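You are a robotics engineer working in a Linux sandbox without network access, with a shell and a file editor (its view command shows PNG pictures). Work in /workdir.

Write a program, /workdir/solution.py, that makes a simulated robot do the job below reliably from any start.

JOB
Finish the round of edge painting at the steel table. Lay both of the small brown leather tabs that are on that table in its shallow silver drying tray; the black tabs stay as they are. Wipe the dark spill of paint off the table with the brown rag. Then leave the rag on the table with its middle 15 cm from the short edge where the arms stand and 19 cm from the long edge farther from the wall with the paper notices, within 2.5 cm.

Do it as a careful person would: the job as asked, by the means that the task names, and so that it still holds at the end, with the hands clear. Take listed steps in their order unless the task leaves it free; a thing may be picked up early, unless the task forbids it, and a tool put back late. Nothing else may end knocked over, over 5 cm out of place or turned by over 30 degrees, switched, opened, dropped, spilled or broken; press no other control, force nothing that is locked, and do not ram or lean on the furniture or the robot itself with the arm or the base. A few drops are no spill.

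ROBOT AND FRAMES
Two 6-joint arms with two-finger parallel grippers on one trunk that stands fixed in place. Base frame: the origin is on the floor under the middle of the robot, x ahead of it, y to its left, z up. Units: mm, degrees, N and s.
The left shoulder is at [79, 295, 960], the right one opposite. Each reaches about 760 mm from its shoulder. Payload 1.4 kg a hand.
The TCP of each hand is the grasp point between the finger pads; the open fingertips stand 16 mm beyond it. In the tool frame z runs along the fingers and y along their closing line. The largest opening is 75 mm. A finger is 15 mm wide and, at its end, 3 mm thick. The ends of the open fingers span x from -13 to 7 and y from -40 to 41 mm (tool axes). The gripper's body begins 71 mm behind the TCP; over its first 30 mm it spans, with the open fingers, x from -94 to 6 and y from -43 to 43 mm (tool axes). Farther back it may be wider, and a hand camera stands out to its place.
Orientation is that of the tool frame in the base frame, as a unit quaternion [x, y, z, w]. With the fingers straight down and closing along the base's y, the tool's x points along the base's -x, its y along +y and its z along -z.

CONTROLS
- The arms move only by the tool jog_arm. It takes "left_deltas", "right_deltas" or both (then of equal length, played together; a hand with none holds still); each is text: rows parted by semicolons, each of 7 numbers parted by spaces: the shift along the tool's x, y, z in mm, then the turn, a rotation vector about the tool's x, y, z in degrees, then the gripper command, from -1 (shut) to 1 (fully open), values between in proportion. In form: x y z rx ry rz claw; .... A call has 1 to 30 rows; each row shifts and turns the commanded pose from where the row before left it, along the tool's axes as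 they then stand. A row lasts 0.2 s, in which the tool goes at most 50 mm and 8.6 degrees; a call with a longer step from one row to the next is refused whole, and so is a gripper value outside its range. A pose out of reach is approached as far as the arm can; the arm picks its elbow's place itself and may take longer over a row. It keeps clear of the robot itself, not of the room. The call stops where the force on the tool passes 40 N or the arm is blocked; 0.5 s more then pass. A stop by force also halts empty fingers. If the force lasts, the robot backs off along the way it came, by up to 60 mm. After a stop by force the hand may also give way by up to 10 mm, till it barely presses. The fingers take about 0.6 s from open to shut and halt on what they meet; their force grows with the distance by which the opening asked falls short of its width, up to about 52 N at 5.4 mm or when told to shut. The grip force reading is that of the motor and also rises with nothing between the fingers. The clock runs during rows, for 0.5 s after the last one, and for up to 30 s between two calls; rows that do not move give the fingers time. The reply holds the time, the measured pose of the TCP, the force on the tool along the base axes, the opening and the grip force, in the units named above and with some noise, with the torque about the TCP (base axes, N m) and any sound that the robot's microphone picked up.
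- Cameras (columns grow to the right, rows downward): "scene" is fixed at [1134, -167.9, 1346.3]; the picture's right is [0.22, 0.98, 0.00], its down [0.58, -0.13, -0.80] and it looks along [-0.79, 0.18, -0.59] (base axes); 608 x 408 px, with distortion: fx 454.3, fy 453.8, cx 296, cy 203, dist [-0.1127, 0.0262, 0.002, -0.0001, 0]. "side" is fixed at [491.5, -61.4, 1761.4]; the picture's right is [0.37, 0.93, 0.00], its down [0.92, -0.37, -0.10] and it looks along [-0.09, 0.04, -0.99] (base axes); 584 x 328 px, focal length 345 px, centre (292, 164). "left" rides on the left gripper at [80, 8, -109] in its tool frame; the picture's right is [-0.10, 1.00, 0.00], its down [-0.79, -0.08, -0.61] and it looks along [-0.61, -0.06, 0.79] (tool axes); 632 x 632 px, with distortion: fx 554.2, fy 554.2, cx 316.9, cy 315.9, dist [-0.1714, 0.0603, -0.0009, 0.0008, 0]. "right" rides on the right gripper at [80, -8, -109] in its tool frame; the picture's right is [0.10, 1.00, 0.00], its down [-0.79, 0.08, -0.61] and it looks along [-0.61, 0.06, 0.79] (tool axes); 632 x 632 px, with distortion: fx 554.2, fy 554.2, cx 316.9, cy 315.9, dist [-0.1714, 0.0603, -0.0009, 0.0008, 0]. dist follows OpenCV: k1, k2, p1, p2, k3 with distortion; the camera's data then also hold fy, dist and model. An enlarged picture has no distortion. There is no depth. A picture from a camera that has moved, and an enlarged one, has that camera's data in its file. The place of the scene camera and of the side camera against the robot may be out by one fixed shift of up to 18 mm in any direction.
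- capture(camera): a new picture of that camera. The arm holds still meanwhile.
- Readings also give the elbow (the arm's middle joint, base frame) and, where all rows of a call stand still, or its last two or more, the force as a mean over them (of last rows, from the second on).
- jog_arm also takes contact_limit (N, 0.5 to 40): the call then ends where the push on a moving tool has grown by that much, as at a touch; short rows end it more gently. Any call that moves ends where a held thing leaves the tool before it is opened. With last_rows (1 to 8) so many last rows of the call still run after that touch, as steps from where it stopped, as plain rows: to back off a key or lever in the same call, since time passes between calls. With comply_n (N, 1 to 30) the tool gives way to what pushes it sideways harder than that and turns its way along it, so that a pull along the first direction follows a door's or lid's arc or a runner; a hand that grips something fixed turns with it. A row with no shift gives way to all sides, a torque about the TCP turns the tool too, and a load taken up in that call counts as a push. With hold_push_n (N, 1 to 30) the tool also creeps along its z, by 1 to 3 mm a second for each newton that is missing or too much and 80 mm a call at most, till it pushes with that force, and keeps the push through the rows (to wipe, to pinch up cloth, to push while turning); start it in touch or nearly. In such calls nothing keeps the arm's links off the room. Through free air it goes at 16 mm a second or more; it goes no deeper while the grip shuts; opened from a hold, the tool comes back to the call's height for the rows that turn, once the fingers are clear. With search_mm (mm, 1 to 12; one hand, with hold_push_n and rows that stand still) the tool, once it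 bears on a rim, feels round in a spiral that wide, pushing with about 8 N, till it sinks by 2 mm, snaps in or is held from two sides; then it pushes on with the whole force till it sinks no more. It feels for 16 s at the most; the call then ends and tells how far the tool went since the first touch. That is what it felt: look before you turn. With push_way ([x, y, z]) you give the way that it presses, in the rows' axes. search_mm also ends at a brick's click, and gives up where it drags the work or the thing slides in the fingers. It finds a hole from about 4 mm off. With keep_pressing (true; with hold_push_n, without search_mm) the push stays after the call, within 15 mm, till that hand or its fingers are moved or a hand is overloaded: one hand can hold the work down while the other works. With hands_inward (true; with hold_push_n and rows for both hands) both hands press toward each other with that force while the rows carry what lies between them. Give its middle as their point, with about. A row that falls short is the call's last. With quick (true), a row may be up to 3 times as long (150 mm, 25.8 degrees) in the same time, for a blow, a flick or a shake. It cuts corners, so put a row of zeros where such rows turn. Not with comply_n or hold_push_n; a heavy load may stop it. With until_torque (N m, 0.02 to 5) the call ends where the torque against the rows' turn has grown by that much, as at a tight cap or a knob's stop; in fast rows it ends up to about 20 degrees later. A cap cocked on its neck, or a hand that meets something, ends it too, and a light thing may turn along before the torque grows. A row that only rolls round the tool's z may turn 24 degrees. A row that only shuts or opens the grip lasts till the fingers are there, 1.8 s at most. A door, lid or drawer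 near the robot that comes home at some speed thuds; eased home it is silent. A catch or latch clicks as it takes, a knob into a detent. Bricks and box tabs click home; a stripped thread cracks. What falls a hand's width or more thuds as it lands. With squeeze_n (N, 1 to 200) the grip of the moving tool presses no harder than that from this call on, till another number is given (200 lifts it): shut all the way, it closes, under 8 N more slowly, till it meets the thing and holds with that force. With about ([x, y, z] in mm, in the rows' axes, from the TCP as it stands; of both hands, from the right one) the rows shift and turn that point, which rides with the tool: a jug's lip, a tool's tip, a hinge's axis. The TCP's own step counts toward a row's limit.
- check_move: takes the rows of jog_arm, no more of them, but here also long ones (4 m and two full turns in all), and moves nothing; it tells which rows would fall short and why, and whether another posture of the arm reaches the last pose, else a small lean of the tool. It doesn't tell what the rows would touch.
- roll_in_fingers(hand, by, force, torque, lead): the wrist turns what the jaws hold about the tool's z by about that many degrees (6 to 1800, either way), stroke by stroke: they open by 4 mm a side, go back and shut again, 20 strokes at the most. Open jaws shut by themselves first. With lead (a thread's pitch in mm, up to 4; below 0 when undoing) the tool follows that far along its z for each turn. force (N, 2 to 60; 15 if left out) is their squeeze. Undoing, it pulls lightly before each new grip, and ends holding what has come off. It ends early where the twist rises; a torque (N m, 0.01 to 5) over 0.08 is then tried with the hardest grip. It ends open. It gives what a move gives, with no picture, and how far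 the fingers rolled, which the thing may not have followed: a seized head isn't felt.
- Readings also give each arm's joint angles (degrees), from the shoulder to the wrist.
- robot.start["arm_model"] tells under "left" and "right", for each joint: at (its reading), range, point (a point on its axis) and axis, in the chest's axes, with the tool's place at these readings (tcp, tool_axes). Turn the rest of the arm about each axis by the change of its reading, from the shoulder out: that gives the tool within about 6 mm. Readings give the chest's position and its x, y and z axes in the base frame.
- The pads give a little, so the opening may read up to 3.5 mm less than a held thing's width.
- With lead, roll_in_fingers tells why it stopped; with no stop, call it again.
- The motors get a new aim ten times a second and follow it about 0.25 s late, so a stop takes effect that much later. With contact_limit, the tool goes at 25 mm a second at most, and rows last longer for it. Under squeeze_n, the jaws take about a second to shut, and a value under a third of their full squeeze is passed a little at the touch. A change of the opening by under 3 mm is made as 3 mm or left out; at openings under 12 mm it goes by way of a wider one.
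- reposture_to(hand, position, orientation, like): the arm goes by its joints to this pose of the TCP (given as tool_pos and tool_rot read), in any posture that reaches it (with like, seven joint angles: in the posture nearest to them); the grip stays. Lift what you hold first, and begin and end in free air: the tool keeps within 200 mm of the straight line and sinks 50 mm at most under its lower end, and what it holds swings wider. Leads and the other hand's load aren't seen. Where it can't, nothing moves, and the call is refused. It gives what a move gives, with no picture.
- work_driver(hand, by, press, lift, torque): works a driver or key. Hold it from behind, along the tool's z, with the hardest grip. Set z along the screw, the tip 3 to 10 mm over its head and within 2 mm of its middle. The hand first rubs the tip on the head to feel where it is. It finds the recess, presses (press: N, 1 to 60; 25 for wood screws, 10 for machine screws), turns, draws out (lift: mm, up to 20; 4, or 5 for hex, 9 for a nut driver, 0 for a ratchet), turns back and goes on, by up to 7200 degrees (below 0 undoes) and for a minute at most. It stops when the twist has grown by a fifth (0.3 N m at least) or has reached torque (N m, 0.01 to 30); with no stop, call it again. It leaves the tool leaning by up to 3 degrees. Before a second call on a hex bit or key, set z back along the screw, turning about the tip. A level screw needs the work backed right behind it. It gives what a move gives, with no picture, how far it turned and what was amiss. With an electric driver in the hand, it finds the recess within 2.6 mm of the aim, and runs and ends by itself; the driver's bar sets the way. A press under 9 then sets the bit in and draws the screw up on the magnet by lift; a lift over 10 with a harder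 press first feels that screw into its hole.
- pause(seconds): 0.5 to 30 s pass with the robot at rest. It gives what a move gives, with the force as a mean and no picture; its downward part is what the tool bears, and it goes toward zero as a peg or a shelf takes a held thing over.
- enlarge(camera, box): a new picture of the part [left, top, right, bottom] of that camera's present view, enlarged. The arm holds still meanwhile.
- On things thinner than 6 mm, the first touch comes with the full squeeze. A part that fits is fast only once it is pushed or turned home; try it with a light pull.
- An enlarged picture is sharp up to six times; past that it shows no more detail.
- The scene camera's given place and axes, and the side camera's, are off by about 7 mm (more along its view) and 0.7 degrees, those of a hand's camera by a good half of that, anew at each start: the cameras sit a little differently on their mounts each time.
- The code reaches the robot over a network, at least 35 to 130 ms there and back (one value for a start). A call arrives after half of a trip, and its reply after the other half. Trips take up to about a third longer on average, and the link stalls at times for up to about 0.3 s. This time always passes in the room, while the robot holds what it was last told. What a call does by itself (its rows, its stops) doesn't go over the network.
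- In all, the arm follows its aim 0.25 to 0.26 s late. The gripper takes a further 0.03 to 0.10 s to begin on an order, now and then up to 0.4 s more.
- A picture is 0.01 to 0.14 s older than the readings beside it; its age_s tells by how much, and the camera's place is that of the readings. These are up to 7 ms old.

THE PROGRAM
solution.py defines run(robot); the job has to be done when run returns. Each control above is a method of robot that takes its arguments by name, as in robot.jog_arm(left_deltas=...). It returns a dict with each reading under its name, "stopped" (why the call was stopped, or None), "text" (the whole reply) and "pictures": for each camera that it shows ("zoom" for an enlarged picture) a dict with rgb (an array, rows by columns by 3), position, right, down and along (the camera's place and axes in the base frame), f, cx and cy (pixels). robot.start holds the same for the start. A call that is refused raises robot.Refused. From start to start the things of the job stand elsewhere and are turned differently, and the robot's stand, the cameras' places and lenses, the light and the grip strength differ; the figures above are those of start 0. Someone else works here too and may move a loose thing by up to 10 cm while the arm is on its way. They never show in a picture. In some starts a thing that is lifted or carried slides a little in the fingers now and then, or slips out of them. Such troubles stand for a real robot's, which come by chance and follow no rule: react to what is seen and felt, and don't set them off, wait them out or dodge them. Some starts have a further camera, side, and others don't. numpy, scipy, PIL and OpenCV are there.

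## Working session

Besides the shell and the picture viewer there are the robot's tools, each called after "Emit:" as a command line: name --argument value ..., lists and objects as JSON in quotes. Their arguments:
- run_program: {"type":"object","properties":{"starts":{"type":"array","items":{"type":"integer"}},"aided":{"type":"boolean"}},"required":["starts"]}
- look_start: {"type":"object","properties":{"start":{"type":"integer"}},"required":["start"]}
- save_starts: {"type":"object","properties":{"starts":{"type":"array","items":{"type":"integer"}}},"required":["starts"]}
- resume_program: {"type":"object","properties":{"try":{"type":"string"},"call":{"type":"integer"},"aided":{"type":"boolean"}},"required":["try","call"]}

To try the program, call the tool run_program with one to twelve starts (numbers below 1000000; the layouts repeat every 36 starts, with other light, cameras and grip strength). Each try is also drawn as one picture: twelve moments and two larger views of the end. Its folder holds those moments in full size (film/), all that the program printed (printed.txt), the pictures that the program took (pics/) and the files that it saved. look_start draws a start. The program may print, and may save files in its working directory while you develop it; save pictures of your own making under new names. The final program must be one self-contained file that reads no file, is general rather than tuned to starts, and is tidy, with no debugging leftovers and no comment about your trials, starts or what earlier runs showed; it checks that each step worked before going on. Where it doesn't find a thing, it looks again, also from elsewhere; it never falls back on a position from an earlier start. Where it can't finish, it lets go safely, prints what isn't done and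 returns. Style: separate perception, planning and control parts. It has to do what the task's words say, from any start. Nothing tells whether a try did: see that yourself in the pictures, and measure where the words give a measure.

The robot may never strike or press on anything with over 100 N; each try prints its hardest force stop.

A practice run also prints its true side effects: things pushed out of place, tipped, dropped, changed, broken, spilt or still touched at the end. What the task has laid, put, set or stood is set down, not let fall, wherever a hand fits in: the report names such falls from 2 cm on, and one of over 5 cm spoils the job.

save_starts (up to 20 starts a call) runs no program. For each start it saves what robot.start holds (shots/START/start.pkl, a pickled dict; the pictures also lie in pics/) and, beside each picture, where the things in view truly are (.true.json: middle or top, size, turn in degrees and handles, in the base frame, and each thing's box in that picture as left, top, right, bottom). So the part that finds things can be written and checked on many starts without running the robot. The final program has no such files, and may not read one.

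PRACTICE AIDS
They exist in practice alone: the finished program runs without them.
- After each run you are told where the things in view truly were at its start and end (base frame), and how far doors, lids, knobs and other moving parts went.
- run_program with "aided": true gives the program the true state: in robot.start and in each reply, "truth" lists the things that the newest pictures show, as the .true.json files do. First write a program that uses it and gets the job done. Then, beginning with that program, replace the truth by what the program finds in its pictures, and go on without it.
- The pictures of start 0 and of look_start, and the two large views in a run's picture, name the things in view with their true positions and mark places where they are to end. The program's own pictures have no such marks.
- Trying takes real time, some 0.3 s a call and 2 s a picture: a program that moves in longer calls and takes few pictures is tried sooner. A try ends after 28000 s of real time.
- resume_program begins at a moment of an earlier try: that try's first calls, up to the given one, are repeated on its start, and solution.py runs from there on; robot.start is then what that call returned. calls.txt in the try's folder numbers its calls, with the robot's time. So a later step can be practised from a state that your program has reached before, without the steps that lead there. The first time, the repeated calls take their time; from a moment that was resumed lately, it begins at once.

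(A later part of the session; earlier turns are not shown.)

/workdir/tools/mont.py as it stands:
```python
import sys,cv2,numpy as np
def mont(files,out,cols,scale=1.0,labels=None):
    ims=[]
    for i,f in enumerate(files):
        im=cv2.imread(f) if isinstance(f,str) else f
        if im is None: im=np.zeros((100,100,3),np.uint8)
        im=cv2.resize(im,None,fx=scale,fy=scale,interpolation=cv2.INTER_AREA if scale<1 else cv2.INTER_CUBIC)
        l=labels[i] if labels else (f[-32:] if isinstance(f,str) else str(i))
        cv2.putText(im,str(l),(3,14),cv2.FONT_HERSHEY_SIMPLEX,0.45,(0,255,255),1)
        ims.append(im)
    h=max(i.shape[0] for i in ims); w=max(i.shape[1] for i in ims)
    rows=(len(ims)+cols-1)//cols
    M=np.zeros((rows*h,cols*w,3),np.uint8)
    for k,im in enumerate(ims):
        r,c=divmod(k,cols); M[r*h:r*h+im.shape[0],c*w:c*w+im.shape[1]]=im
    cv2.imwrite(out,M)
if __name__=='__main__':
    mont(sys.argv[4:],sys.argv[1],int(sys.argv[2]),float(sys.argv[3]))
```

Emit:
run_program --starts '[1,5,8,11,13,18]' --aided true

```text
start 1: the program ran to its end; ended at 29 s after 35 calls; force stops 0; side effects: none; picture: runs/010_start1/film.png
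truly, at the start (base frame, mm): leather tab middle [373.0, -80.0, 751.0], turned -57.0 degrees; drying tray middle [600.0, -245.0, 758.0], turned 0.0 degrees; leather tab middle [422.0, -15.0, 751.0], turned -90.0 degrees; wiping rag middle [436.0, 143.0, 760.0], its own corners [[357.0, 187.0, 759.0], [362.0, 91.0, 762.0], [510.0, 70.0, 757.0], [502.0, 163.0, 760.0]], 39% lying open; steel table top [930.0, 80.0, 750.0], turned -90.0 degrees; pink paint box flap middle [364.0, -152.0, 807.0], turned to -0.0 degrees (shut 0.0, open 115.0); edge paint box middle [360.0, -194.0, 788.0], turned -95.0 degrees; leather tab middle [340.0, -68.0, 751.0], turned -58.0 degrees; pink box roller middle [358.0, -224.0, 794.0], turned to 0.0 degrees (shut 0.0, open 360.0); leather tab middle [324.0, 7.0, 751.0], turned -88.0 degrees; leather tab middle [347.0, 14.0, 751.0], turned -66.0 degrees; leather tab middle [370.0, 3.0, 751.0], turned -68.0 degrees; round bamboo stand middle [374.0, -199.0, 759.0], turned -90.0 degrees; leather tab middle [419.0, -96.0, 754.0], turned -45.0 degrees; leather tab middle [423.0, -82.0, 753.0], turned -13.0 degrees; leather tab middle [432.0, -76.0, 759.0], turned 2.0 degrees
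truly, at the end (base frame, mm): leather tab middle [373.0, -80.0, 751.0], turned -57.0 degrees; drying tray middle [600.0, -245.0, 758.0], turned 0.0 degrees; leather tab middle [422.0, -15.0, 751.0], turned -90.0 degrees; wiping rag middle [436.0, 143.0, 760.0], its own corners [[357.0, 187.0, 759.0], [362.0, 91.0, 762.0], [510.0, 70.0, 757.0], [502.0, 163.0, 760.0]], 39% lying open; steel table top [930.0, 80.0, 750.0], turned -90.0 degrees; pink paint box flap middle [364.0, -152.0, 807.0], turned to -0.0 degrees (shut 0.0, open 115.0); leather tab middle [432.0, -76.0, 759.0], turned 2.0 degrees; leather tab middle [426.0, -52.0, 754.0], turned 37.0 degrees; leather tab middle [441.0, -45.0, 758.0], turned 54.0 degrees; leather tab middle [429.0, -78.0, 755.0], turned -7.0 degrees; leather tab middle [427.0, -58.0, 751.0], turned 51.0 degrees; leather tab middle [423.0, -82.0, 753.0], turned -13.0 degrees; leather tab middle [419.0, -96.0, 754.0], turned -45.0 degrees; leather tab middle [443.0, -75.0, 756.0], turned 56.0 degrees; leather tab middle [462.0, -42.0, 761.0], turned -64.0 degrees; leather tab middle [340.0, -68.0, 751.0], turned -58.0 degrees
truly, parts that move: pink paint box flap turns from 0 (shut) to 115 (open) degrees: -0 at the start, -0 to -0 on the way, -0 at the end; pink box roller turns from 0 (shut) to 360 (open) degrees: 0 at the start, 0 to 0 on the way, 0 at the end
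each', 'every row is in reach': '', 'truth': [{'name': 'leather tab', 'centre': [373.0, -80.0, 751.0], 'size': [31.0, 16.0, 2.0], 'yaw': -57.0, 'tilt': 0, 'foot_top_z': [750.0, 752.0]}, {'name': 'drying tray', 'centre': [600.0, -245.0, 758.0], 'size': [180.0, 130.0, 16.0], 'yaw': 0.0, 'tilt': 0, 'foot_top_z': [750.0, 766.0]}, {'name': 'leather tab', 'centre': [422.0, -15.0, 751.0], 'size': [31.0, 16.0, 2.0], 'yaw': -90.0, 'tilt': 0, 'foot_top_z': [750.0, 752.0]}, {'name': 'wiping rag', 'centre': [436.0, 143.0, 760.0], 'corners': [[516.0, 196.0, 757.0], [372.0, 202.0, 764.0], [362.0, 91.0, 762.0], [510.0, 70.0, 757.0]], 'top_z': 783.0, 'own_corners': [[357.0, 187.0, 759.0], [362.0, 91.0, 762.0], [510.0, 70.0, 757.0], [502.0, 163.0, 760.0]], 'lies_open': 0.39}, {'name': 'steel table', 'top': [930.0, 80.0, 750.0], 'size': [740.0, 1240.0], 'yaw': -90.0}, {'name': 'pink paint box flap', 'centre': [364.0, -152.0, 807.0], 'handles': [[366.0, -126.0, 807.0]], 'moves': 'turns', 'axis': [1.0, -0.08, 0.0], 'pivot': [361.0, -183.0, 809.0], 'now': -0.0, 'shut_open': [0.0, 115.0]}, {'name': 'leather tab', 'centre': [432.0, -76.0, 759.0], 'size': [31.0, 16.0, 2.0], 'yaw': 2.0, 'tilt': 14, 'foot_top_z': [756.0, 762.0]}, {'name': 'leather tab', 'centre': [426.0, -52.0, 754.0], 'size': [31.0, 16.0, 2.0], 'yaw': 37.0, 'tilt': 11, 'foot_top_z': [750.0, 757.0]}, {'name': 'leather tab', 'centre': [441.0, -45.0, 758.0], 'size': [31.0, 16.0, 2.0], 'yaw': 54.0, 'tilt': 10, 'foot_top_z': [755.0, 761.0]}, {'name': 'leather tab', 'centre': [429.0, -78.0, 755.0], 'size': [31.0, 16.0, 2.0], 'yaw': -7.0, 'tilt': 11, 'foot_top_z': [752.0, 759.0]}, {'name': 'leather tab', 'centre': [427.0, -58.0, 751.0], 'size': [31.0, 16.0, 2.0], 'yaw': 51.0, 'tilt': 0, 'foot_top_z': [750.0, 752.0]}, {'name': 'leather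 tab', 'centre': [423.0, -82.0, 753.0], 'size': [31.0, 16.0, 2.0], 'yaw': -13.0, 'tilt': 3, 'foot_top_z': [751.0, 754.0]}, {'name': 'leather tab', 'centre': [419.0, -96.0, 754.0], 'size': [31.0, 16.0, 2.0], 'yaw': -45.0, 'tilt': 5, 'foot_top_z': [752.0, 757.0]}, {'name': 'leather tab', 'centre': [443.0, -75.0, 756.0], 'size': [31.0, 16.0, 2.0], 'yaw': 56.0, 'tilt': 11, 'foot_top_z': [751.0, 760.0]}, {'name': 'leather tab', 'centre': [462.0, -42.0, 761.0], 'size': [31.0, 16.0, 2.0], 'yaw': -64.0, 'tilt': 7, 'foot_top_z': [759.0, 763.0]}, {'name': 'leather tab', 'centre': [340.0, -68.0, 751.0], 'size': [31.0, 16.0, 2.0], 'yaw': -58.0, 'tilt': 0, 'foot_top_z': [750.0, 752.0]}], 'pictures': {}}

start 5: the program ran to its end; ended at 29 s after 35 calls; force stops 0; side effects: none; picture: runs/010_start5/film.png
truly, at the start (base frame, mm): leather tab middle [367.0, -85.0, 751.0], turned -106.0 degrees; drying tray middle [600.0, -245.0, 758.0], turned 0.0 degrees; leather tab middle [422.0, -15.0, 751.0], turned -90.0 degrees; wiping rag middle [436.0, 143.0, 760.0], its own corners [[357.0, 187.0, 759.0], [362.0, 91.0, 762.0], [510.0, 70.0, 757.0], [502.0, 163.0, 760.0]], 39% lying open; steel table top [930.0, 80.0, 750.0], turned -90.0 degrees; pink paint box flap middle [364.0, -152.0, 807.0], turned to -0.0 degrees (shut 0.0, open 115.0); leather tab middle [340.0, -68.0, 751.0], turned -58.0 degrees; edge paint box middle [360.0, -194.0, 788.0], turned -95.0 degrees; pink box roller middle [358.0, -224.0, 794.0], turned to 0.0 degrees (shut 0.0, open 360.0); leather tab middle [324.0, 7.0, 751.0], turned -88.0 degrees; leather tab middle [346.0, 14.0, 751.0], turned -66.0 degrees; leather tab middle [370.0, 3.0, 751.0], turned -68.0 degrees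; round bamboo stand middle [374.0, -198.0, 759.0], turned -90.0 degrees; leather tab middle [419.0, -96.0, 754.0], turned -45.0 degrees; leather tab middle [423.0, -82.0, 753.0], turned -13.0 degrees; leather tab middle [432.0, -75.0, 759.0], turned 2.0 degrees
truly, at the end (base frame, mm): leather tab middle [367.0, -85.0, 751.0], turned -106.0 degrees; drying tray middle [600.0, -245.0, 758.0], turned 0.0 degrees; leather tab middle [422.0, -15.0, 751.0], turned -90.0 degrees; wiping rag middle [436.0, 143.0, 760.0], its own corners [[357.0, 187.0, 759.0], [362.0, 91.0, 762.0], [510.0, 70.0, 757.0], [502.0, 163.0, 760.0]], 39% lying open; steel table top [930.0, 80.0, 750.0], turned -90.0 degrees; pink paint box flap middle [364.0, -152.0, 807.0], turned to -0.0 degrees (shut 0.0, open 115.0); leather tab middle [432.0, -75.0, 759.0], turned 2.0 degrees; leather tab middle [426.0, -52.0, 754.0], turned 37.0 degrees; leather tab middle [429.0, -78.0, 755.0], turned -7.0 degrees; leather tab middle [441.0, -44.0, 758.0], turned 54.0 degrees; leather tab middle [423.0, -82.0, 753.0], turned -13.0 degrees; leather tab middle [419.0, -96.0, 754.0], turned -45.0 degrees; leather tab middle [427.0, -58.0, 751.0], turned 51.0 degrees; leather tab middle [443.0, -75.0, 756.0], turned 56.0 degrees; leather tab middle [443.0, -98.0, 759.0], turned -43.0 degrees; leather tab middle [441.0, -95.0, 756.0], turned 31.0 degrees
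truly, parts that move: pink paint box flap turns from 0 (shut) to 115 (open) degrees: -0 at the start, -0 to -0 on the way, -0 at the end; pink box roller turns from 0 (shut) to 360 (open) degrees: 0 at the start, 0 to 0 on the way, 0 at the end
ach', 'every row is in reach': '', 'truth': [{'name': 'leather tab', 'centre': [367.0, -85.0, 751.0], 'size': [31.0, 16.0, 2.0], 'yaw': -106.0, 'tilt': 0, 'foot_top_z': [750.0, 752.0]}, {'name': 'drying tray', 'centre': [600.0, -245.0, 758.0], 'size': [180.0, 130.0, 16.0], 'yaw': 0.0, 'tilt': 0, 'foot_top_z': [750.0, 766.0]}, {'name': 'leather tab', 'centre': [422.0, -15.0, 751.0], 'size': [31.0, 16.0, 2.0], 'yaw': -90.0, 'tilt': 0, 'foot_top_z': [750.0, 752.0]}, {'name': 'wiping rag', 'centre': [436.0, 143.0, 760.0], 'corners': [[516.0, 196.0, 757.0], [372.0, 202.0, 764.0], [362.0, 91.0, 762.0], [510.0, 70.0, 757.0]], 'top_z': 783.0, 'own_corners': [[357.0, 187.0, 759.0], [362.0, 91.0, 762.0], [510.0, 70.0, 757.0], [502.0, 163.0, 760.0]], 'lies_open': 0.39}, {'name': 'steel table', 'top': [930.0, 80.0, 750.0], 'size': [740.0, 1240.0], 'yaw': -90.0}, {'name': 'pink paint box flap', 'centre': [364.0, -152.0, 807.0], 'handles': [[366.0, -126.0, 807.0]], 'moves': 'turns', 'axis': [1.0, -0.08, 0.0], 'pivot': [361.0, -183.0, 809.0], 'now': -0.0, 'shut_open': [0.0, 115.0]}, {'name': 'leather tab', 'centre': [432.0, -75.0, 759.0], 'size': [31.0, 16.0, 2.0], 'yaw': 2.0, 'tilt': 14, 'foot_top_z': [756.0, 762.0]}, {'name': 'leather tab', 'centre': [426.0, -52.0, 754.0], 'size': [31.0, 16.0, 2.0], 'yaw': 37.0, 'tilt': 11, 'foot_top_z': [750.0, 757.0]}, {'name': 'leather tab', 'centre': [429.0, -78.0, 755.0], 'size': [31.0, 16.0, 2.0], 'yaw': -7.0, 'tilt': 11, 'foot_top_z': [752.0, 759.0]}, {'name': 'leather tab', 'centre': [441.0, -44.0, 758.0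], 'size': [31.0, 16.0, 2.0], 'yaw': 54.0, 'tilt': 10, 'foot_top_z': [755.0, 761.0]}, {'name': 'leather tab', 'centre': [423.0, -82.0, 753.0], 'size': [31.0, 16.0, 2.0], 'yaw': -13.0, 'tilt': 3, 'foot_top_z': [751.0, 754.0]}, {'name': 'leather tab', 'centre': [419.0, -96.0, 754.0], 'size': [31.0, 16.0, 2.0], 'yaw': -45.0, 'tilt': 5, 'foot_top_z': [752.0, 757.0]}, {'name': 'leather tab', 'centre': [427.0, -58.0, 751.0], 'size': [31.0, 16.0, 2.0], 'yaw': 51.0, 'tilt': 0, 'foot_top_z': [750.0, 752.0]}, {'name': 'leather tab', 'centre': [443.0, -75.0, 756.0], 'size': [31.0, 16.0, 2.0], 'yaw': 56.0, 'tilt': 11, 'foot_top_z': [751.0, 760.0]}, {'name': 'leather tab', 'centre': [443.0, -98.0, 759.0], 'size': [31.0, 16.0, 2.0], 'yaw': -43.0, 'tilt': 13, 'foot_top_z': [754.0, 764.0]}, {'name': 'leather tab', 'centre': [441.0, -95.0, 756.0], 'size': [31.0, 16.0, 2.0], 'yaw': 31.0, 'tilt': 6, 'foot_top_z': [753.0, 759.0]}], 'pictures': {}}

start 8: the program ran to its end; ended at 30 s after 35 calls; force stops 0; side effects: none; picture: runs/010_start8/film.png
truly, at the start (base frame, mm): leather tab middle [369.0, -74.0, 751.0], turned 62.0 degrees; drying tray middle [600.0, -245.0, 758.0], turned 0.0 degrees; leather tab middle [422.0, -15.0, 751.0], turned -90.0 degrees; wiping rag middle [436.0, 143.0, 760.0], its own corners [[357.0, 187.0, 759.0], [362.0, 91.0, 762.0], [510.0, 70.0, 757.0], [502.0, 163.0, 760.0]], 39% lying open; steel table top [930.0, 80.0, 750.0], turned -90.0 degrees; pink paint box flap middle [364.0, -152.0, 807.0], turned to -0.0 degrees (shut 0.0, open 115.0); edge paint box middle [360.0, -194.0, 788.0], turned -95.0 degrees; pink box roller middle [358.0, -224.0, 794.0], turned to 0.0 degrees (shut 0.0, open 360.0); leather tab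 middle [340.0, -68.0, 751.0], turned -58.0 degrees; round bamboo stand middle [374.0, -199.0, 759.0], turned -90.0 degrees; leather tab middle [419.0, -96.0, 754.0], turned -45.0 degrees; leather tab middle [425.0, -118.0, 755.0], turned -63.0 degrees; leather tab middle [432.0, -76.0, 759.0], turned 2.0 degrees; leather tab middle [423.0, -82.0, 753.0], turned -13.0 degrees; leather tab middle [429.0, -78.0, 755.0], turned -7.0 degrees; leather tab middle [443.0, -99.0, 759.0], turned -43.0 degrees
truly, at the end (base frame, mm): leather tab middle [369.0, -74.0, 751.0], turned 62.0 degrees; drying tray middle [600.0, -245.0, 758.0], turned 0.0 degrees; leather tab middle [422.0, -15.0, 751.0], turned -90.0 degrees; wiping rag middle [436.0, 143.0, 760.0], its own corners [[357.0, 187.0, 759.0], [362.0, 91.0, 762.0], [510.0, 70.0, 757.0], [502.0, 163.0, 760.0]], 39% lying open; steel table top [930.0, 80.0, 750.0], turned -90.0 degrees; leather tab middle [426.0, -52.0, 754.0], turned 37.0 degrees; leather tab middle [432.0, -76.0, 759.0], turned 2.0 degrees; pink paint box flap middle [364.0, -152.0, 807.0], turned to -0.0 degrees (shut 0.0, open 115.0); leather tab middle [441.0, -45.0, 758.0], turned 54.0 degrees; leather tab middle [429.0, -78.0, 755.0], turned -7.0 degrees; leather tab middle [427.0, -58.0, 751.0], turned 51.0 degrees; leather tab middle [423.0, -82.0, 753.0], turned -13.0 degrees; leather tab middle [443.0, -75.0, 756.0], turned 56.0 degrees; leather tab middle [462.0, -42.0, 761.0], turned -64.0 degrees; leather tab middle [419.0, -96.0, 754.0], turned -45.0 degrees; leather tab middle [370.0, 3.0, 751.0], turned -68.0 degrees
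truly, parts that move: pink paint box flap turns from 0 (shut) to 115 (open) degrees: -0 at the start, -0 to -0 on the way, -0 at the end; pink box roller turns from 0 (shut) to 360 (open) degrees: 0 at the start, 0 to 0 on the way, 0 at the end
n reach', 'every row is in reach': '', 'truth': [{'name': 'leather tab', 'centre': [369.0, -74.0, 751.0], 'size': [31.0, 16.0, 2.0], 'yaw': 62.0, 'tilt': 0, 'foot_top_z': [750.0, 752.0]}, {'name': 'drying tray', 'centre': [600.0, -245.0, 758.0], 'size': [180.0, 130.0, 16.0], 'yaw': 0.0, 'tilt': 0, 'foot_top_z': [750.0, 766.0]}, {'name': 'leather tab', 'centre': [422.0, -15.0, 751.0], 'size': [31.0, 16.0, 2.0], 'yaw': -90.0, 'tilt': 0, 'foot_top_z': [750.0, 752.0]}, {'name': 'wiping rag', 'centre': [436.0, 143.0, 760.0], 'corners': [[516.0, 196.0, 757.0], [372.0, 202.0, 764.0], [362.0, 91.0, 762.0], [510.0, 70.0, 757.0]], 'top_z': 783.0, 'own_corners': [[357.0, 187.0, 759.0], [362.0, 91.0, 762.0], [510.0, 70.0, 757.0], [502.0, 163.0, 760.0]], 'lies_open': 0.39}, {'name': 'steel table', 'top': [930.0, 80.0, 750.0], 'size': [740.0, 1240.0], 'yaw': -90.0}, {'name': 'leather tab', 'centre': [426.0, -52.0, 754.0], 'size': [31.0, 16.0, 2.0], 'yaw': 37.0, 'tilt': 11, 'foot_top_z': [750.0, 757.0]}, {'name': 'leather tab', 'centre': [432.0, -76.0, 759.0], 'size': [31.0, 16.0, 2.0], 'yaw': 2.0, 'tilt': 14, 'foot_top_z': [756.0, 762.0]}, {'name': 'pink paint box flap', 'centre': [364.0, -152.0, 807.0], 'handles': [[366.0, -126.0, 807.0]], 'moves': 'turns', 'axis': [1.0, -0.08, 0.0], 'pivot': [361.0, -183.0, 809.0], 'now': -0.0, 'shut_open': [0.0, 115.0]}, {'name': 'leather tab', 'centre': [441.0, -45.0, 758.0], 'size': [31.0, 16.0, 2.0], 'yaw': 54.0, 'tilt': 10, 'foot_top_z': [755.0, 761.0]}, {'name': 'leather tab', 'centre': [429.0, -78.0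, 755.0], 'size': [31.0, 16.0, 2.0], 'yaw': -7.0, 'tilt': 11, 'foot_top_z': [752.0, 759.0]}, {'name': 'leather tab', 'centre': [427.0, -58.0, 751.0], 'size': [31.0, 16.0, 2.0], 'yaw': 51.0, 'tilt': 0, 'foot_top_z': [750.0, 752.0]}, {'name': 'leather tab', 'centre': [423.0, -82.0, 753.0], 'size': [31.0, 16.0, 2.0], 'yaw': -13.0, 'tilt': 3, 'foot_top_z': [751.0, 754.0]}, {'name': 'leather tab', 'centre': [443.0, -75.0, 756.0], 'size': [31.0, 16.0, 2.0], 'yaw': 56.0, 'tilt': 11, 'foot_top_z': [751.0, 760.0]}, {'name': 'leather tab', 'centre': [462.0, -42.0, 761.0], 'size': [31.0, 16.0, 2.0], 'yaw': -64.0, 'tilt': 7, 'foot_top_z': [759.0, 763.0]}, {'name': 'leather tab', 'centre': [419.0, -96.0, 754.0], 'size': [31.0, 16.0, 2.0], 'yaw': -45.0, 'tilt': 5, 'foot_top_z': [752.0, 757.0]}, {'name': 'leather tab', 'centre': [370.0, 3.0, 751.0], 'size': [31.0, 16.0, 2.0], 'yaw': -68.0, 'tilt': 0, 'foot_top_z': [750.0, 752.0]}], 'pictures': {}}

start 11: the program ran to its end; ended at 32 s after 35 calls; force stops 0; side effects: none; picture: runs/010_start11/film.png
truly, at the start (base frame, mm): leather tab middle [428.0, -84.0, 751.0], turned -94.0 degrees; drying tray middle [650.0, -245.0, 758.0], turned 0.0 degrees; leather tab middle [472.0, -15.0, 751.0], turned -90.0 degrees; wiping rag middle [486.0, 143.0, 760.0], its own corners [[407.0, 187.0, 759.0], [412.0, 91.0, 762.0], [560.0, 70.0, 757.0], [552.0, 163.0, 760.0]], 39% lying open; steel table top [980.0, 80.0, 750.0], turned -90.0 degrees; pink paint box flap middle [414.0, -152.0, 807.0], turned to -0.0 degrees (shut 0.0, open 115.0); leather tab middle [390.0, -68.0, 751.0], turned -58.0 degrees; edge paint box middle [410.0, -194.0, 788.0], turned -95.0 degrees; pink box roller middle [408.0,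 -224.0, 794.0], turned to 0.0 degrees (shut 0.0, open 360.0); leather tab middle [374.0, 7.0, 751.0], turned -88.0 degrees; leather tab middle [396.0, 14.0, 751.0], turned -66.0 degrees; round bamboo stand middle [424.0, -198.0, 759.0], turned -90.0 degrees; leather tab middle [420.0, 3.0, 751.0], turned -68.0 degrees; leather tab middle [469.0, -96.0, 754.0], turned -45.0 degrees; leather tab middle [473.0, -82.0, 753.0], turned -13.0 degrees; leather tab middle [475.0, -118.0, 755.0], turned -63.0 degrees
truly, at the end (base frame, mm): leather tab middle [428.0, -84.0, 751.0], turned -94.0 degrees; drying tray middle [650.0, -245.0, 758.0], turned 0.0 degrees; leather tab middle [472.0, -15.0, 751.0], turned -90.0 degrees; wiping rag middle [486.0, 143.0, 760.0], its own corners [[407.0, 187.0, 759.0], [412.0, 91.0, 762.0], [560.0, 70.0, 757.0], [552.0, 163.0, 760.0]], 39% lying open; steel table top [980.0, 80.0, 750.0], turned -90.0 degrees; pink paint box flap middle [414.0, -152.0, 807.0], turned to -0.0 degrees (shut 0.0, open 115.0); leather tab middle [476.0, -52.0, 754.0], turned 37.0 degrees; leather tab middle [482.0, -75.0, 759.0], turned 2.0 degrees; leather tab middle [491.0, -44.0, 758.0], turned 54.0 degrees; leather tab middle [479.0, -78.0, 755.0], turned -7.0 degrees; leather tab middle [477.0, -58.0, 751.0], turned 51.0 degrees; leather tab middle [473.0, -82.0, 753.0], turned -13.0 degrees; leather tab middle [493.0, -75.0, 756.0], turned 56.0 degrees; leather tab middle [469.0, -96.0, 754.0], turned -45.0 degrees; leather tab middle [512.0, -42.0, 761.0], turned -64.0 degrees; leather tab middle [420.0, 3.0, 751.0], turned -68.0 degrees
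truly, parts that move: pink paint box flap turns from 0 (shut) to 115 (open) degrees: -0 at the start, -0 to -0 on the way, -0 at the end; pink box roller turns from 0 (shut) to 360 (open) degrees: 0 at the start, 0 to 0 on the way, 0 at the end
, 0.0] degrees about the base axes)', 'truth': [{'name': 'leather tab', 'centre': [428.0, -84.0, 751.0], 'size': [31.0, 16.0, 2.0], 'yaw': -94.0, 'tilt': 0, 'foot_top_z': [750.0, 752.0]}, {'name': 'drying tray', 'centre': [650.0, -245.0, 758.0], 'size': [180.0, 130.0, 16.0], 'yaw': 0.0, 'tilt': 0, 'foot_top_z': [750.0, 766.0]}, {'name': 'leather tab', 'centre': [472.0, -15.0, 751.0], 'size': [31.0, 16.0, 2.0], 'yaw': -90.0, 'tilt': 0, 'foot_top_z': [750.0, 752.0]}, {'name': 'wiping rag', 'centre': [486.0, 143.0, 760.0], 'corners': [[566.0, 196.0, 757.0], [422.0, 202.0, 764.0], [412.0, 91.0, 762.0], [560.0, 70.0, 757.0]], 'top_z': 783.0, 'own_corners': [[407.0, 187.0, 759.0], [412.0, 91.0, 762.0], [560.0, 70.0, 757.0], [552.0, 163.0, 760.0]], 'lies_open': 0.39}, {'name': 'steel table', 'top': [980.0, 80.0, 750.0], 'size': [740.0, 1240.0], 'yaw': -90.0}, {'name': 'pink paint box flap', 'centre': [414.0, -152.0, 807.0], 'handles': [[416.0, -126.0, 807.0]], 'moves': 'turns', 'axis': [1.0, -0.08, 0.0], 'pivot': [411.0, -183.0, 809.0], 'now': -0.0, 'shut_open': [0.0, 115.0]}, {'name': 'leather tab', 'centre': [476.0, -52.0, 754.0], 'size': [31.0, 16.0, 2.0], 'yaw': 37.0, 'tilt': 11, 'foot_top_z': [750.0, 757.0]}, {'name': 'leather tab', 'centre': [482.0, -75.0, 759.0], 'size': [31.0, 16.0, 2.0], 'yaw': 2.0, 'tilt': 14, 'foot_top_z': [756.0, 762.0]}, {'name': 'leather tab', 'centre': [491.0, -44.0, 758.0], 'size': [31.0, 16.0, 2.0], 'yaw': 54.0, 'tilt': 10, 'foot_top_z': [755.0, 761.0]}, {'name': 'leather tab', 'centre': [479.0, -78.0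, 755.0], 'size': [31.0, 16.0, 2.0], 'yaw': -7.0, 'tilt': 11, 'foot_top_z': [752.0, 759.0]}, {'name': 'leather tab', 'centre': [477.0, -58.0, 751.0], 'size': [31.0, 16.0, 2.0], 'yaw': 51.0, 'tilt': 0, 'foot_top_z': [750.0, 752.0]}, {'name': 'leather tab', 'centre': [473.0, -82.0, 753.0], 'size': [31.0, 16.0, 2.0], 'yaw': -13.0, 'tilt': 3, 'foot_top_z': [751.0, 754.0]}, {'name': 'leather tab', 'centre': [493.0, -75.0, 756.0], 'size': [31.0, 16.0, 2.0], 'yaw': 56.0, 'tilt': 11, 'foot_top_z': [751.0, 760.0]}, {'name': 'leather tab', 'centre': [469.0, -96.0, 754.0], 'size': [31.0, 16.0, 2.0], 'yaw': -45.0, 'tilt': 5, 'foot_top_z': [752.0, 757.0]}, {'name': 'leather tab', 'centre': [512.0, -42.0, 761.0], 'size': [31.0, 16.0, 2.0], 'yaw': -64.0, 'tilt': 7, 'foot_top_z': [759.0, 763.0]}, {'name': 'leather tab', 'centre': [420.0, 3.0, 751.0], 'size': [31.0, 16.0, 2.0], 'yaw': -68.0, 'tilt': 0, 'foot_top_z': [750.0, 752.0]}], 'pictures': {}}

start 13: the program ran to its end; ended at 27 s after 35 calls; force stops 0; side effects: none; picture: runs/010_start13/film.png
truly, at the start (base frame, mm): leather tab middle [342.0, -135.0, 751.0], turned -90.0 degrees; drying tray middle [550.0, -295.0, 758.0], turned 0.0 degrees; leather tab middle [372.0, -65.0, 751.0], turned -90.0 degrees; wiping rag middle [386.0, 93.0, 760.0], its own corners [[307.0, 137.0, 759.0], [312.0, 41.0, 762.0], [460.0, 20.0, 757.0], [452.0, 113.0, 760.0]], 39% lying open; steel table top [880.0, 30.0, 750.0], turned -90.0 degrees; pink paint box flap middle [314.0, -202.0, 807.0], turned to -0.0 degrees (shut 0.0, open 115.0); leather tab middle [290.0, -118.0, 751.0], turned -58.0 degrees; leather tab middle [382.0, -125.0, 759.0], turned 2.0 degrees; leather tab middle [376.0, -102.0,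 754.0], turned 37.0 degrees; leather tab middle [379.0, -128.0, 755.0], turned -7.0 degrees; leather tab middle [391.0, -94.0, 758.0], turned 54.0 degrees; leather tab middle [320.0, -47.0, 751.0], turned -68.0 degrees; leather tab middle [369.0, -146.0, 754.0], turned -45.0 degrees; leather tab middle [373.0, -132.0, 753.0], turned -13.0 degrees; leather tab middle [377.0, -108.0, 751.0], turned 51.0 degrees; leather tab middle [393.0, -125.0, 756.0], turned 56.0 degrees
truly, at the end (base frame, mm): leather tab middle [342.0, -135.0, 751.0], turned -90.0 degrees; drying tray middle [550.0, -295.0, 758.0], turned 0.0 degrees; leather tab middle [372.0, -65.0, 751.0], turned -90.0 degrees; wiping rag middle [386.0, 93.0, 760.0], its own corners [[307.0, 137.0, 759.0], [312.0, 41.0, 762.0], [460.0, 20.0, 757.0], [452.0, 113.0, 760.0]], 39% lying open; steel table top [880.0, 30.0, 750.0], turned -90.0 degrees; pink paint box flap middle [314.0, -202.0, 807.0], turned to -0.0 degrees (shut 0.0, open 115.0); leather tab middle [382.0, -125.0, 759.0], turned 2.0 degrees; leather tab middle [376.0, -102.0, 754.0], turned 37.0 degrees; leather tab middle [391.0, -94.0, 758.0], turned 54.0 degrees; leather tab middle [379.0, -128.0, 755.0], turned -7.0 degrees; leather tab middle [377.0, -108.0, 751.0], turned 51.0 degrees; leather tab middle [373.0, -132.0, 753.0], turned -13.0 degrees; leather tab middle [369.0, -146.0, 754.0], turned -45.0 degrees; leather tab middle [393.0, -125.0, 756.0], turned 56.0 degrees; leather tab middle [412.0, -92.0, 761.0], turned -64.0 degrees; leather tab middle [393.0, -148.0, 759.0], turned -43.0 degrees
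truly, parts that move: pink paint box flap turns from 0 (shut) to 115 (open) degrees: -0 at the start, -0 to -0 on the way, -0 at the end
very row is in reach': '', 'truth': [{'name': 'leather tab', 'centre': [342.0, -135.0, 751.0], 'size': [31.0, 16.0, 2.0], 'yaw': -90.0, 'tilt': 0, 'foot_top_z': [750.0, 752.0]}, {'name': 'drying tray', 'centre': [550.0, -295.0, 758.0], 'size': [180.0, 130.0, 16.0], 'yaw': 0.0, 'tilt': 0, 'foot_top_z': [750.0, 766.0]}, {'name': 'leather tab', 'centre': [372.0, -65.0, 751.0], 'size': [31.0, 16.0, 2.0], 'yaw': -90.0, 'tilt': 0, 'foot_top_z': [750.0, 752.0]}, {'name': 'wiping rag', 'centre': [386.0, 93.0, 760.0], 'corners': [[466.0, 146.0, 757.0], [322.0, 152.0, 764.0], [312.0, 41.0, 762.0], [460.0, 20.0, 757.0]], 'top_z': 783.0, 'own_corners': [[307.0, 137.0, 759.0], [312.0, 41.0, 762.0], [460.0, 20.0, 757.0], [452.0, 113.0, 760.0]], 'lies_open': 0.39}, {'name': 'steel table', 'top': [880.0, 30.0, 750.0], 'size': [740.0, 1240.0], 'yaw': -90.0}, {'name': 'pink paint box flap', 'centre': [314.0, -202.0, 807.0], 'handles': [[316.0, -176.0, 807.0]], 'moves': 'turns', 'axis': [1.0, -0.08, 0.0], 'pivot': [311.0, -233.0, 809.0], 'now': -0.0, 'shut_open': [0.0, 115.0]}, {'name': 'leather tab', 'centre': [382.0, -125.0, 759.0], 'size': [31.0, 16.0, 2.0], 'yaw': 2.0, 'tilt': 14, 'foot_top_z': [756.0, 762.0]}, {'name': 'leather tab', 'centre': [376.0, -102.0, 754.0], 'size': [31.0, 16.0, 2.0], 'yaw': 37.0, 'tilt': 11, 'foot_top_z': [750.0, 757.0]}, {'name': 'leather tab', 'centre': [391.0, -94.0, 758.0], 'size': [31.0, 16.0, 2.0], 'yaw': 54.0, 'tilt': 10, 'foot_top_z': [755.0, 761.0]}, {'name': 'leather tab', 'centre': [379.0, -128.0, 755.0], 'size': [31.0, 16.0, 2.0], 'yaw': -7.0, 'tilt': 11, 'foot_top_z': [752.0, 759.0]}, {'name': 'leather tab',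 'centre': [377.0, -108.0, 751.0], 'size': [31.0, 16.0, 2.0], 'yaw': 51.0, 'tilt': 0, 'foot_top_z': [750.0, 752.0]}, {'name': 'leather tab', 'centre': [373.0, -132.0, 753.0], 'size': [31.0, 16.0, 2.0], 'yaw': -13.0, 'tilt': 3, 'foot_top_z': [751.0, 754.0]}, {'name': 'leather tab', 'centre': [369.0, -146.0, 754.0], 'size': [31.0, 16.0, 2.0], 'yaw': -45.0, 'tilt': 5, 'foot_top_z': [752.0, 757.0]}, {'name': 'leather tab', 'centre': [393.0, -125.0, 756.0], 'size': [31.0, 16.0, 2.0], 'yaw': 56.0, 'tilt': 11, 'foot_top_z': [751.0, 760.0]}, {'name': 'leather tab', 'centre': [412.0, -92.0, 761.0], 'size': [31.0, 16.0, 2.0], 'yaw': -64.0, 'tilt': 7, 'foot_top_z': [759.0, 763.0]}, {'name': 'leather tab', 'centre': [393.0, -148.0, 759.0], 'size': [31.0, 16.0, 2.0], 'yaw': -43.0, 'tilt': 13, 'foot_top_z': [754.0, 764.0]}], 'pictures': {}}

start 18: the program ran to its end; ended at 28 s after 35 calls; force stops 0; side effects: none; picture: runs/010_start18/film.png
truly, at the start (base frame, mm): leather tab middle [323.0, -75.0, 751.0], turned -168.0 degrees; drying tray middle [550.0, -245.0, 758.0], turned 0.0 degrees; leather tab middle [372.0, -15.0, 751.0], turned -90.0 degrees; wiping rag middle [386.0, 143.0, 760.0], its own corners [[307.0, 187.0, 759.0], [312.0, 91.0, 762.0], [460.0, 70.0, 757.0], [452.0, 163.0, 760.0]], 39% lying open; steel table top [880.0, 80.0, 750.0], turned -90.0 degrees; pink paint box flap middle [314.0, -152.0, 807.0], turned to -0.0 degrees (shut 0.0, open 115.0); edge paint box middle [310.0, -194.0, 788.0], turned -95.0 degrees; pink box roller middle [308.0, -224.0, 794.0], turned to 0.0 degrees (shut 0.0, open 360.0); leather tab middle [410.0, -144.0, 761.0], turned 11.0 degrees; leather tab middle [375.0, -118.0, 755.0], turned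 -63.0 degrees; leather tab middle [393.0, -99.0, 759.0], turned -43.0 degrees; leather tab middle [394.0, -136.0, 755.0], turned -35.0 degrees; leather tab middle [416.0, -123.0, 759.0], turned -11.0 degrees; leather tab middle [389.0, -123.0, 752.0], turned 10.0 degrees; leather tab middle [423.0, -146.0, 759.0], turned -12.0 degrees; leather tab middle [418.0, -135.0, 757.0], turned -88.0 degrees
truly, at the end (base frame, mm): leather tab middle [323.0, -75.0, 751.0], turned -168.0 degrees; drying tray middle [550.0, -245.0, 758.0], turned 0.0 degrees; leather tab middle [372.0, -15.0, 751.0], turned -90.0 degrees; wiping rag middle [386.0, 143.0, 760.0], its own corners [[307.0, 187.0, 759.0], [312.0, 91.0, 762.0], [460.0, 70.0, 757.0], [452.0, 163.0, 760.0]], 39% lying open; steel table top [880.0, 80.0, 750.0], turned -90.0 degrees; pink paint box flap middle [314.0, -152.0, 807.0], turned to -0.0 degrees (shut 0.0, open 115.0); leather tab middle [376.0, -52.0, 754.0], turned 37.0 degrees; leather tab middle [382.0, -76.0, 759.0], turned 2.0 degrees; leather tab middle [391.0, -45.0, 758.0], turned 54.0 degrees; leather tab middle [379.0, -78.0, 755.0], turned -7.0 degrees; leather tab middle [377.0, -58.0, 751.0], turned 51.0 degrees; leather tab middle [373.0, -82.0, 753.0], turned -13.0 degrees; leather tab middle [369.0, -96.0, 754.0], turned -45.0 degrees; leather tab middle [393.0, -75.0, 756.0], turned 56.0 degrees; leather tab middle [412.0, -42.0, 761.0], turned -64.0 degrees; leather tab middle [290.0, -68.0, 751.0], turned -58.0 degrees
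truly, parts that move: pink paint box flap turns from 0 (shut) to 115 (open) degrees: -0 at the start, -0 to -0 on the way, -0 at the end; pink box roller turns from 0 (shut) to 360 (open) degrees: 0 at the start, 0 to 0 on the way, 0 at the end
ach', 'every row is in reach': '', 'truth': [{'name': 'leather tab', 'centre': [323.0, -75.0, 751.0], 'size': [31.0, 16.0, 2.0], 'yaw': -168.0, 'tilt': 0, 'foot_top_z': [750.0, 752.0]}, {'name': 'drying tray', 'centre': [550.0, -245.0, 758.0], 'size': [180.0, 130.0, 16.0], 'yaw': 0.0, 'tilt': 0, 'foot_top_z': [750.0, 766.0]}, {'name': 'leather tab', 'centre': [372.0, -15.0, 751.0], 'size': [31.0, 16.0, 2.0], 'yaw': -90.0, 'tilt': 0, 'foot_top_z': [750.0, 752.0]}, {'name': 'wiping rag', 'centre': [386.0, 143.0, 760.0], 'corners': [[466.0, 196.0, 757.0], [322.0, 202.0, 764.0], [312.0, 91.0, 762.0], [460.0, 70.0, 757.0]], 'top_z': 783.0, 'own_corners': [[307.0, 187.0, 759.0], [312.0, 91.0, 762.0], [460.0, 70.0, 757.0], [452.0, 163.0, 760.0]], 'lies_open': 0.39}, {'name': 'steel table', 'top': [880.0, 80.0, 750.0], 'size': [740.0, 1240.0], 'yaw': -90.0}, {'name': 'pink paint box flap', 'centre': [314.0, -152.0, 807.0], 'handles': [[316.0, -126.0, 807.0]], 'moves': 'turns', 'axis': [1.0, -0.08, 0.0], 'pivot': [311.0, -183.0, 809.0], 'now': -0.0, 'shut_open': [0.0, 115.0]}, {'name': 'leather tab', 'centre': [376.0, -52.0, 754.0], 'size': [31.0, 16.0, 2.0], 'yaw': 37.0, 'tilt': 11, 'foot_top_z': [750.0, 757.0]}, {'name': 'leather tab', 'centre': [382.0, -76.0, 759.0], 'size': [31.0, 16.0, 2.0], 'yaw': 2.0, 'tilt': 14, 'foot_top_z': [756.0, 762.0]}, {'name': 'leather tab', 'centre': [391.0, -45.0, 758.0], 'size': [31.0, 16.0, 2.0], 'yaw': 54.0, 'tilt': 10, 'foot_top_z': [755.0, 761.0]}, {'name': 'leather tab', 'centre': [379.0, -78.0, 755.0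], 'size': [31.0, 16.0, 2.0], 'yaw': -7.0, 'tilt': 11, 'foot_top_z': [752.0, 759.0]}, {'name': 'leather tab', 'centre': [377.0, -58.0, 751.0], 'size': [31.0, 16.0, 2.0], 'yaw': 51.0, 'tilt': 0, 'foot_top_z': [750.0, 752.0]}, {'name': 'leather tab', 'centre': [373.0, -82.0, 753.0], 'size': [31.0, 16.0, 2.0], 'yaw': -13.0, 'tilt': 3, 'foot_top_z': [751.0, 754.0]}, {'name': 'leather tab', 'centre': [369.0, -96.0, 754.0], 'size': [31.0, 16.0, 2.0], 'yaw': -45.0, 'tilt': 5, 'foot_top_z': [752.0, 757.0]}, {'name': 'leather tab', 'centre': [393.0, -75.0, 756.0], 'size': [31.0, 16.0, 2.0], 'yaw': 56.0, 'tilt': 11, 'foot_top_z': [751.0, 760.0]}, {'name': 'leather tab', 'centre': [412.0, -42.0, 761.0], 'size': [31.0, 16.0, 2.0], 'yaw': -64.0, 'tilt': 7, 'foot_top_z': [759.0, 763.0]}, {'name': 'leather tab', 'centre': [290.0, -68.0, 751.0], 'size': [31.0, 16.0, 2.0], 'yaw': -58.0, 'tilt': 0, 'foot_top_z': [750.0, 752.0]}], 'pictures': {}}
```

```bash
cd /workdir; cut -c1-420 runs/010_start11/printed.txt | cut -c1-330; grep -h '^s[0-9]' runs/010_start13/printed.txt | cut -c1-85;  python3 tools/mont.py view/b.png 6 0.5 runs/010_start5/pics/0*_right.png
```

```text
s0         t=1.4 p=[399.7 -43.6 933.6] err=[-0.3  1.4  3.6] rerr=[ 0.5 -0.1  0.1] F=[-5.9 -3.6 -1.4] gap=56.0 gf=0.1 q=[33.6 46.   0.  50.9 82.8 89.7 33.6] stop=None
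s1         t=3.0 p=[359.9   0.3 932.3] err=[-1.3  0.5  2.3] rerr=[ 0.4 -0.1  0.1] F=[4.2 3.4 1.6] gap=56.0 gf=0.0 q=[41.7 45.6  0.  51.9 82.2 89.8 33.6] stop=None
s2         t=4.9 p=[430.2 -94.6 928.5] err=[-2.   0.2 -1.5] rerr=[-0.1  0.5  0.1] F=[5.8 2.8 0.6] gap=56.0 gf=0.1 q=[25.7 46.   0.  52.  82.4 89.9 33.6] stop=None
s3         t=6.6 p=[440.2 -46.8 864.5] err=[ 0.2 -1.8  4.5] rerr=[ 0.2 -0.2 -0.5] F=[5.  3.6 1.7] gap=56.0 gf=0.0 q=[30.8 56.7  0.  47.1 76.  89.9 31.3] stop=None
s4         t=8.8 p=[442.  -45.8 863. ] err=[ 2.  -0.8  3. ] rerr=[ 0.3 -0.4 -0.5] F=[-0.4 -0.9  0.5] gap=56.0 gf=0.1 q=[34.6 60.   0.  41.2 78.5 90.  -9.9] stop=None
s5         t=11.0 p=[440.  -47.1 854. ] err=[ 0.  -2.1 -6. ] rerr=[-0.6  0.8 -0.3] F=[4.1 3.1 0.2] gap=56.0 gf=0.0 q=[ 38.   54.5   0.   53.6  72.8  90.  -51.7] stop=None
s6         t=12.5 p=[411.   -8.1 857.1] err=[-0.3 -1.4 -2.9] rerr=[-0.3  0.3  0. ] F=[ 2.1  2.3 -1.1] gap=56.0 gf=0.0 q=[ 44.1  53.8   0.   54.3  72.4  90.  -51.8] stop=None
s7         t=14.0 p=[463.  -87.4 853.4] err=[-1.6 -1.3 -6.6] rerr=[-0.5  0.7 -0.2] F=[ 1.5  0.9 -1.2] gap=56.0 gf=0.2 q=[ 32.2  54.1   0.   54.7  72.1  90.  -51.8] stop=None
s8         t=15.5 p=[443.6 -42.8 828.5] err=[3.6 2.2 8.5] rerr=[ 0.6 -0.9 -0.2] F=[0.7 0.1 1.3] gap=56.0 gf=0.1 q=[ 38.2  54.5   0.   59.3  65.2  90.1 -51.8] stop=None
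s9         t=16.7 p=[441.3 -44.6 794.9] err=[1.3 0.4 4.9] rerr=[ 0.2 -0.3 -0.2] F=[0.3 0.1 1.2] gap=56.0 gf=0.0 q=[ 38.1  56.8   0.   62.9  60.   90.1 -51.7] stop=None
s10        t=18.1 p=[437.9 -47.1 830.9] err=[-2.1 -2.1 -9.1] rerr=[-0.7  0.9  0. ] F=[-0.8 -1.6 -3. ] gap=56.0 gf=0.1 q=[ 38.2  55.1   0.   57.9  68.2  90.1 -51.8] stop=None
s11        t=19.4 p=[441.2 -43.3 845.3] err=[1.2 1.7 5.3] rerr=[ 0.2 -1.  -0. ] F=[-1.9 -0.8  0.1] gap=56.0 gf=0.0 q=[ 36.8  63.6   0.   38.7  83.3  85.7 -53.4] stop=None
s12        t=21.1 p=[441.1 -44.7 837.1] err=[ 1.1  0.3 -2.9] rerr=[0.2 0.2 0.1] F=[3.  3.  0.4] gap=56.0 gf=0.1 q=[ 39.8  47.4   0.   70.8  55.7  94.9 -50.5] stop=None
s13        t=23.2 p=[437.7 -45.7 852.3] err=[-2.3 -0.7 -7.7] rerr=[-0.9  0.6 -0.2] F=[ 0.9  2.1 -1.9] gap=56.0 gf=0.1 q=[ 39.6  45.    0.   71.1  64.8  90.3 -95.2] stop=None
s14        t=27.2 p=[438.5 -43.8 854.8] err=[-1.5  1.2 -5.2] rerr=[-0.2  0.8  0.5] F=[3.8 3.7 0.5] gap=56.0 gf=0.1 q=[34.5 37.1  0.  83.7 40.5 94.5 13.3] stop=None
s15        t=30.0 p=[440.1 -44.4 862.7] err=[0.1 0.6 2.7] rerr=[-0.2 -0.8  0.5] F=[-5.5 -2.2 -1. ] gap=56.0 gf=0.0 q=[28.9 48.1  0.  63.2 68.2 90.6 73.3] stop=None
repo       t=31.3 p=[441.  -47.3 884.2] err=[ 1.  -2.3  4.2] rerr=[-0.2 -0.5 -0.5] F=[-7.7 -5.8 -1.9] gap=56.0 gf=0.1 q=[30.8 57.3  0.  41.5 81.  90.4 31.2] stop=None
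.7, -5.8, -1.9]
right_wrist_torque: [-0.02, -0.05, -0.02]
right_finger_gap: 56.0
right_grip_force: 0.1
right_joint angles: [30.8, 57.3, 0.0, 41.5, 81.0, 90.4, 31.2]
right_elbow: [267.9, -175.9, 1102.9]
chest position: [0.1, -0.1, 960.0]
chest axes: [[1.0, 0.0, 0.0], [0.0, 1.0, 0.0], [0.0, 0.0, 1.0]]
right hand would fall short: row 1 (row 1: joint 4 at its end (1 is at the shoulder); short by 272.0 mm and 0.0 degrees; no clear posture reaches the last pose from here)
{'stopped': None, 'text': 'right hand would fall short: row 1 (row 1: joint 4 at its end (1 is at the shoulder); short by 34.0 mm and 0.0 degrees; no clear posture reaches the last pose from here; it does with the tool turned by [15.0, 0.0, 0.0] degrees about the base axes)', 'right hand would fall short': 'row 1 (row 1: joint 4
s0         t=1.0 p=[301.4 -95.4 926.8] err=[ 1.4 -0.4 -3.2] rerr=[-0.3  0.6  0.2] F=[
s1         t=2.2 p=[271.6 -65.  927.7] err=[ 2.5 -1.4 -2.3] rerr=[-0.1  0.3 -0.1] F=[
s2         t=3.7 p=[ 326.  -131.2  928.4] err=[-0.2 -0.8 -1.6] rerr=[-0.2  0.2  0.2] 
s3         t=4.9 p=[341.  -98.3 862. ] err=[ 1.  -3.3  2. ] rerr=[ 0.   0.  -0.7] F=[
s4         t=6.9 p=[341.1 -97.  861. ] err=[ 1.1 -2.   1. ] rerr=[ 0.2 -0.2 -0.6] F=[
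s5         t=9.0 p=[340.7 -96.5 856.1] err=[ 0.7 -1.5 -3.9] rerr=[-0.5  0.6 -0.5] F=[
s6         t=10.0 p=[316.2 -67.  857.2] err=[-0.8 -0.1 -2.8] rerr=[-0.3  0.4 -0.1] F=
s7         t=11.2 p=[ 357.  -127.5  855.4] err=[-2.9 -2.1 -4.6] rerr=[-0.5  0.5  0.1]
s8         t=12.5 p=[340.5 -94.3 822.8] err=[0.5 0.7 2.8] rerr=[ 0.3 -0.3  0. ] F=[1.
s9         t=13.5 p=[340.1 -94.4 793. ] err=[0.1 0.6 3. ] rerr=[ 0.3 -0.3 -0.1] F=[1.
s10        t=14.8 p=[336.8 -97.2 833.9] err=[-3.2 -2.2 -6.1] rerr=[-0.5  0.6  0. ] F=
s11        t=16.2 p=[338.5 -95.8 841.5] err=[-1.5 -0.8  1.5] rerr=[ 0.1 -0.6 -0. ] F=
s12        t=17.7 p=[339.7 -95.9 837.7] err=[-0.3 -0.9 -2.3] rerr=[-0.1  0.9  0.1] F=
s13        t=19.7 p=[338.9 -96.7 855.2] err=[-1.1 -1.7 -4.8] rerr=[-0.7  0.2 -0. ] F=
s14        t=23.5 p=[338.9 -93.5 857.3] err=[-1.1  1.5 -2.7] rerr=[-0.1  0.6  0.5] F=
s15        t=26.2 p=[339.2 -94.9 860.9] err=[-0.8  0.1  0.9] rerr=[-0.2 -0.4  0.4] F=
```

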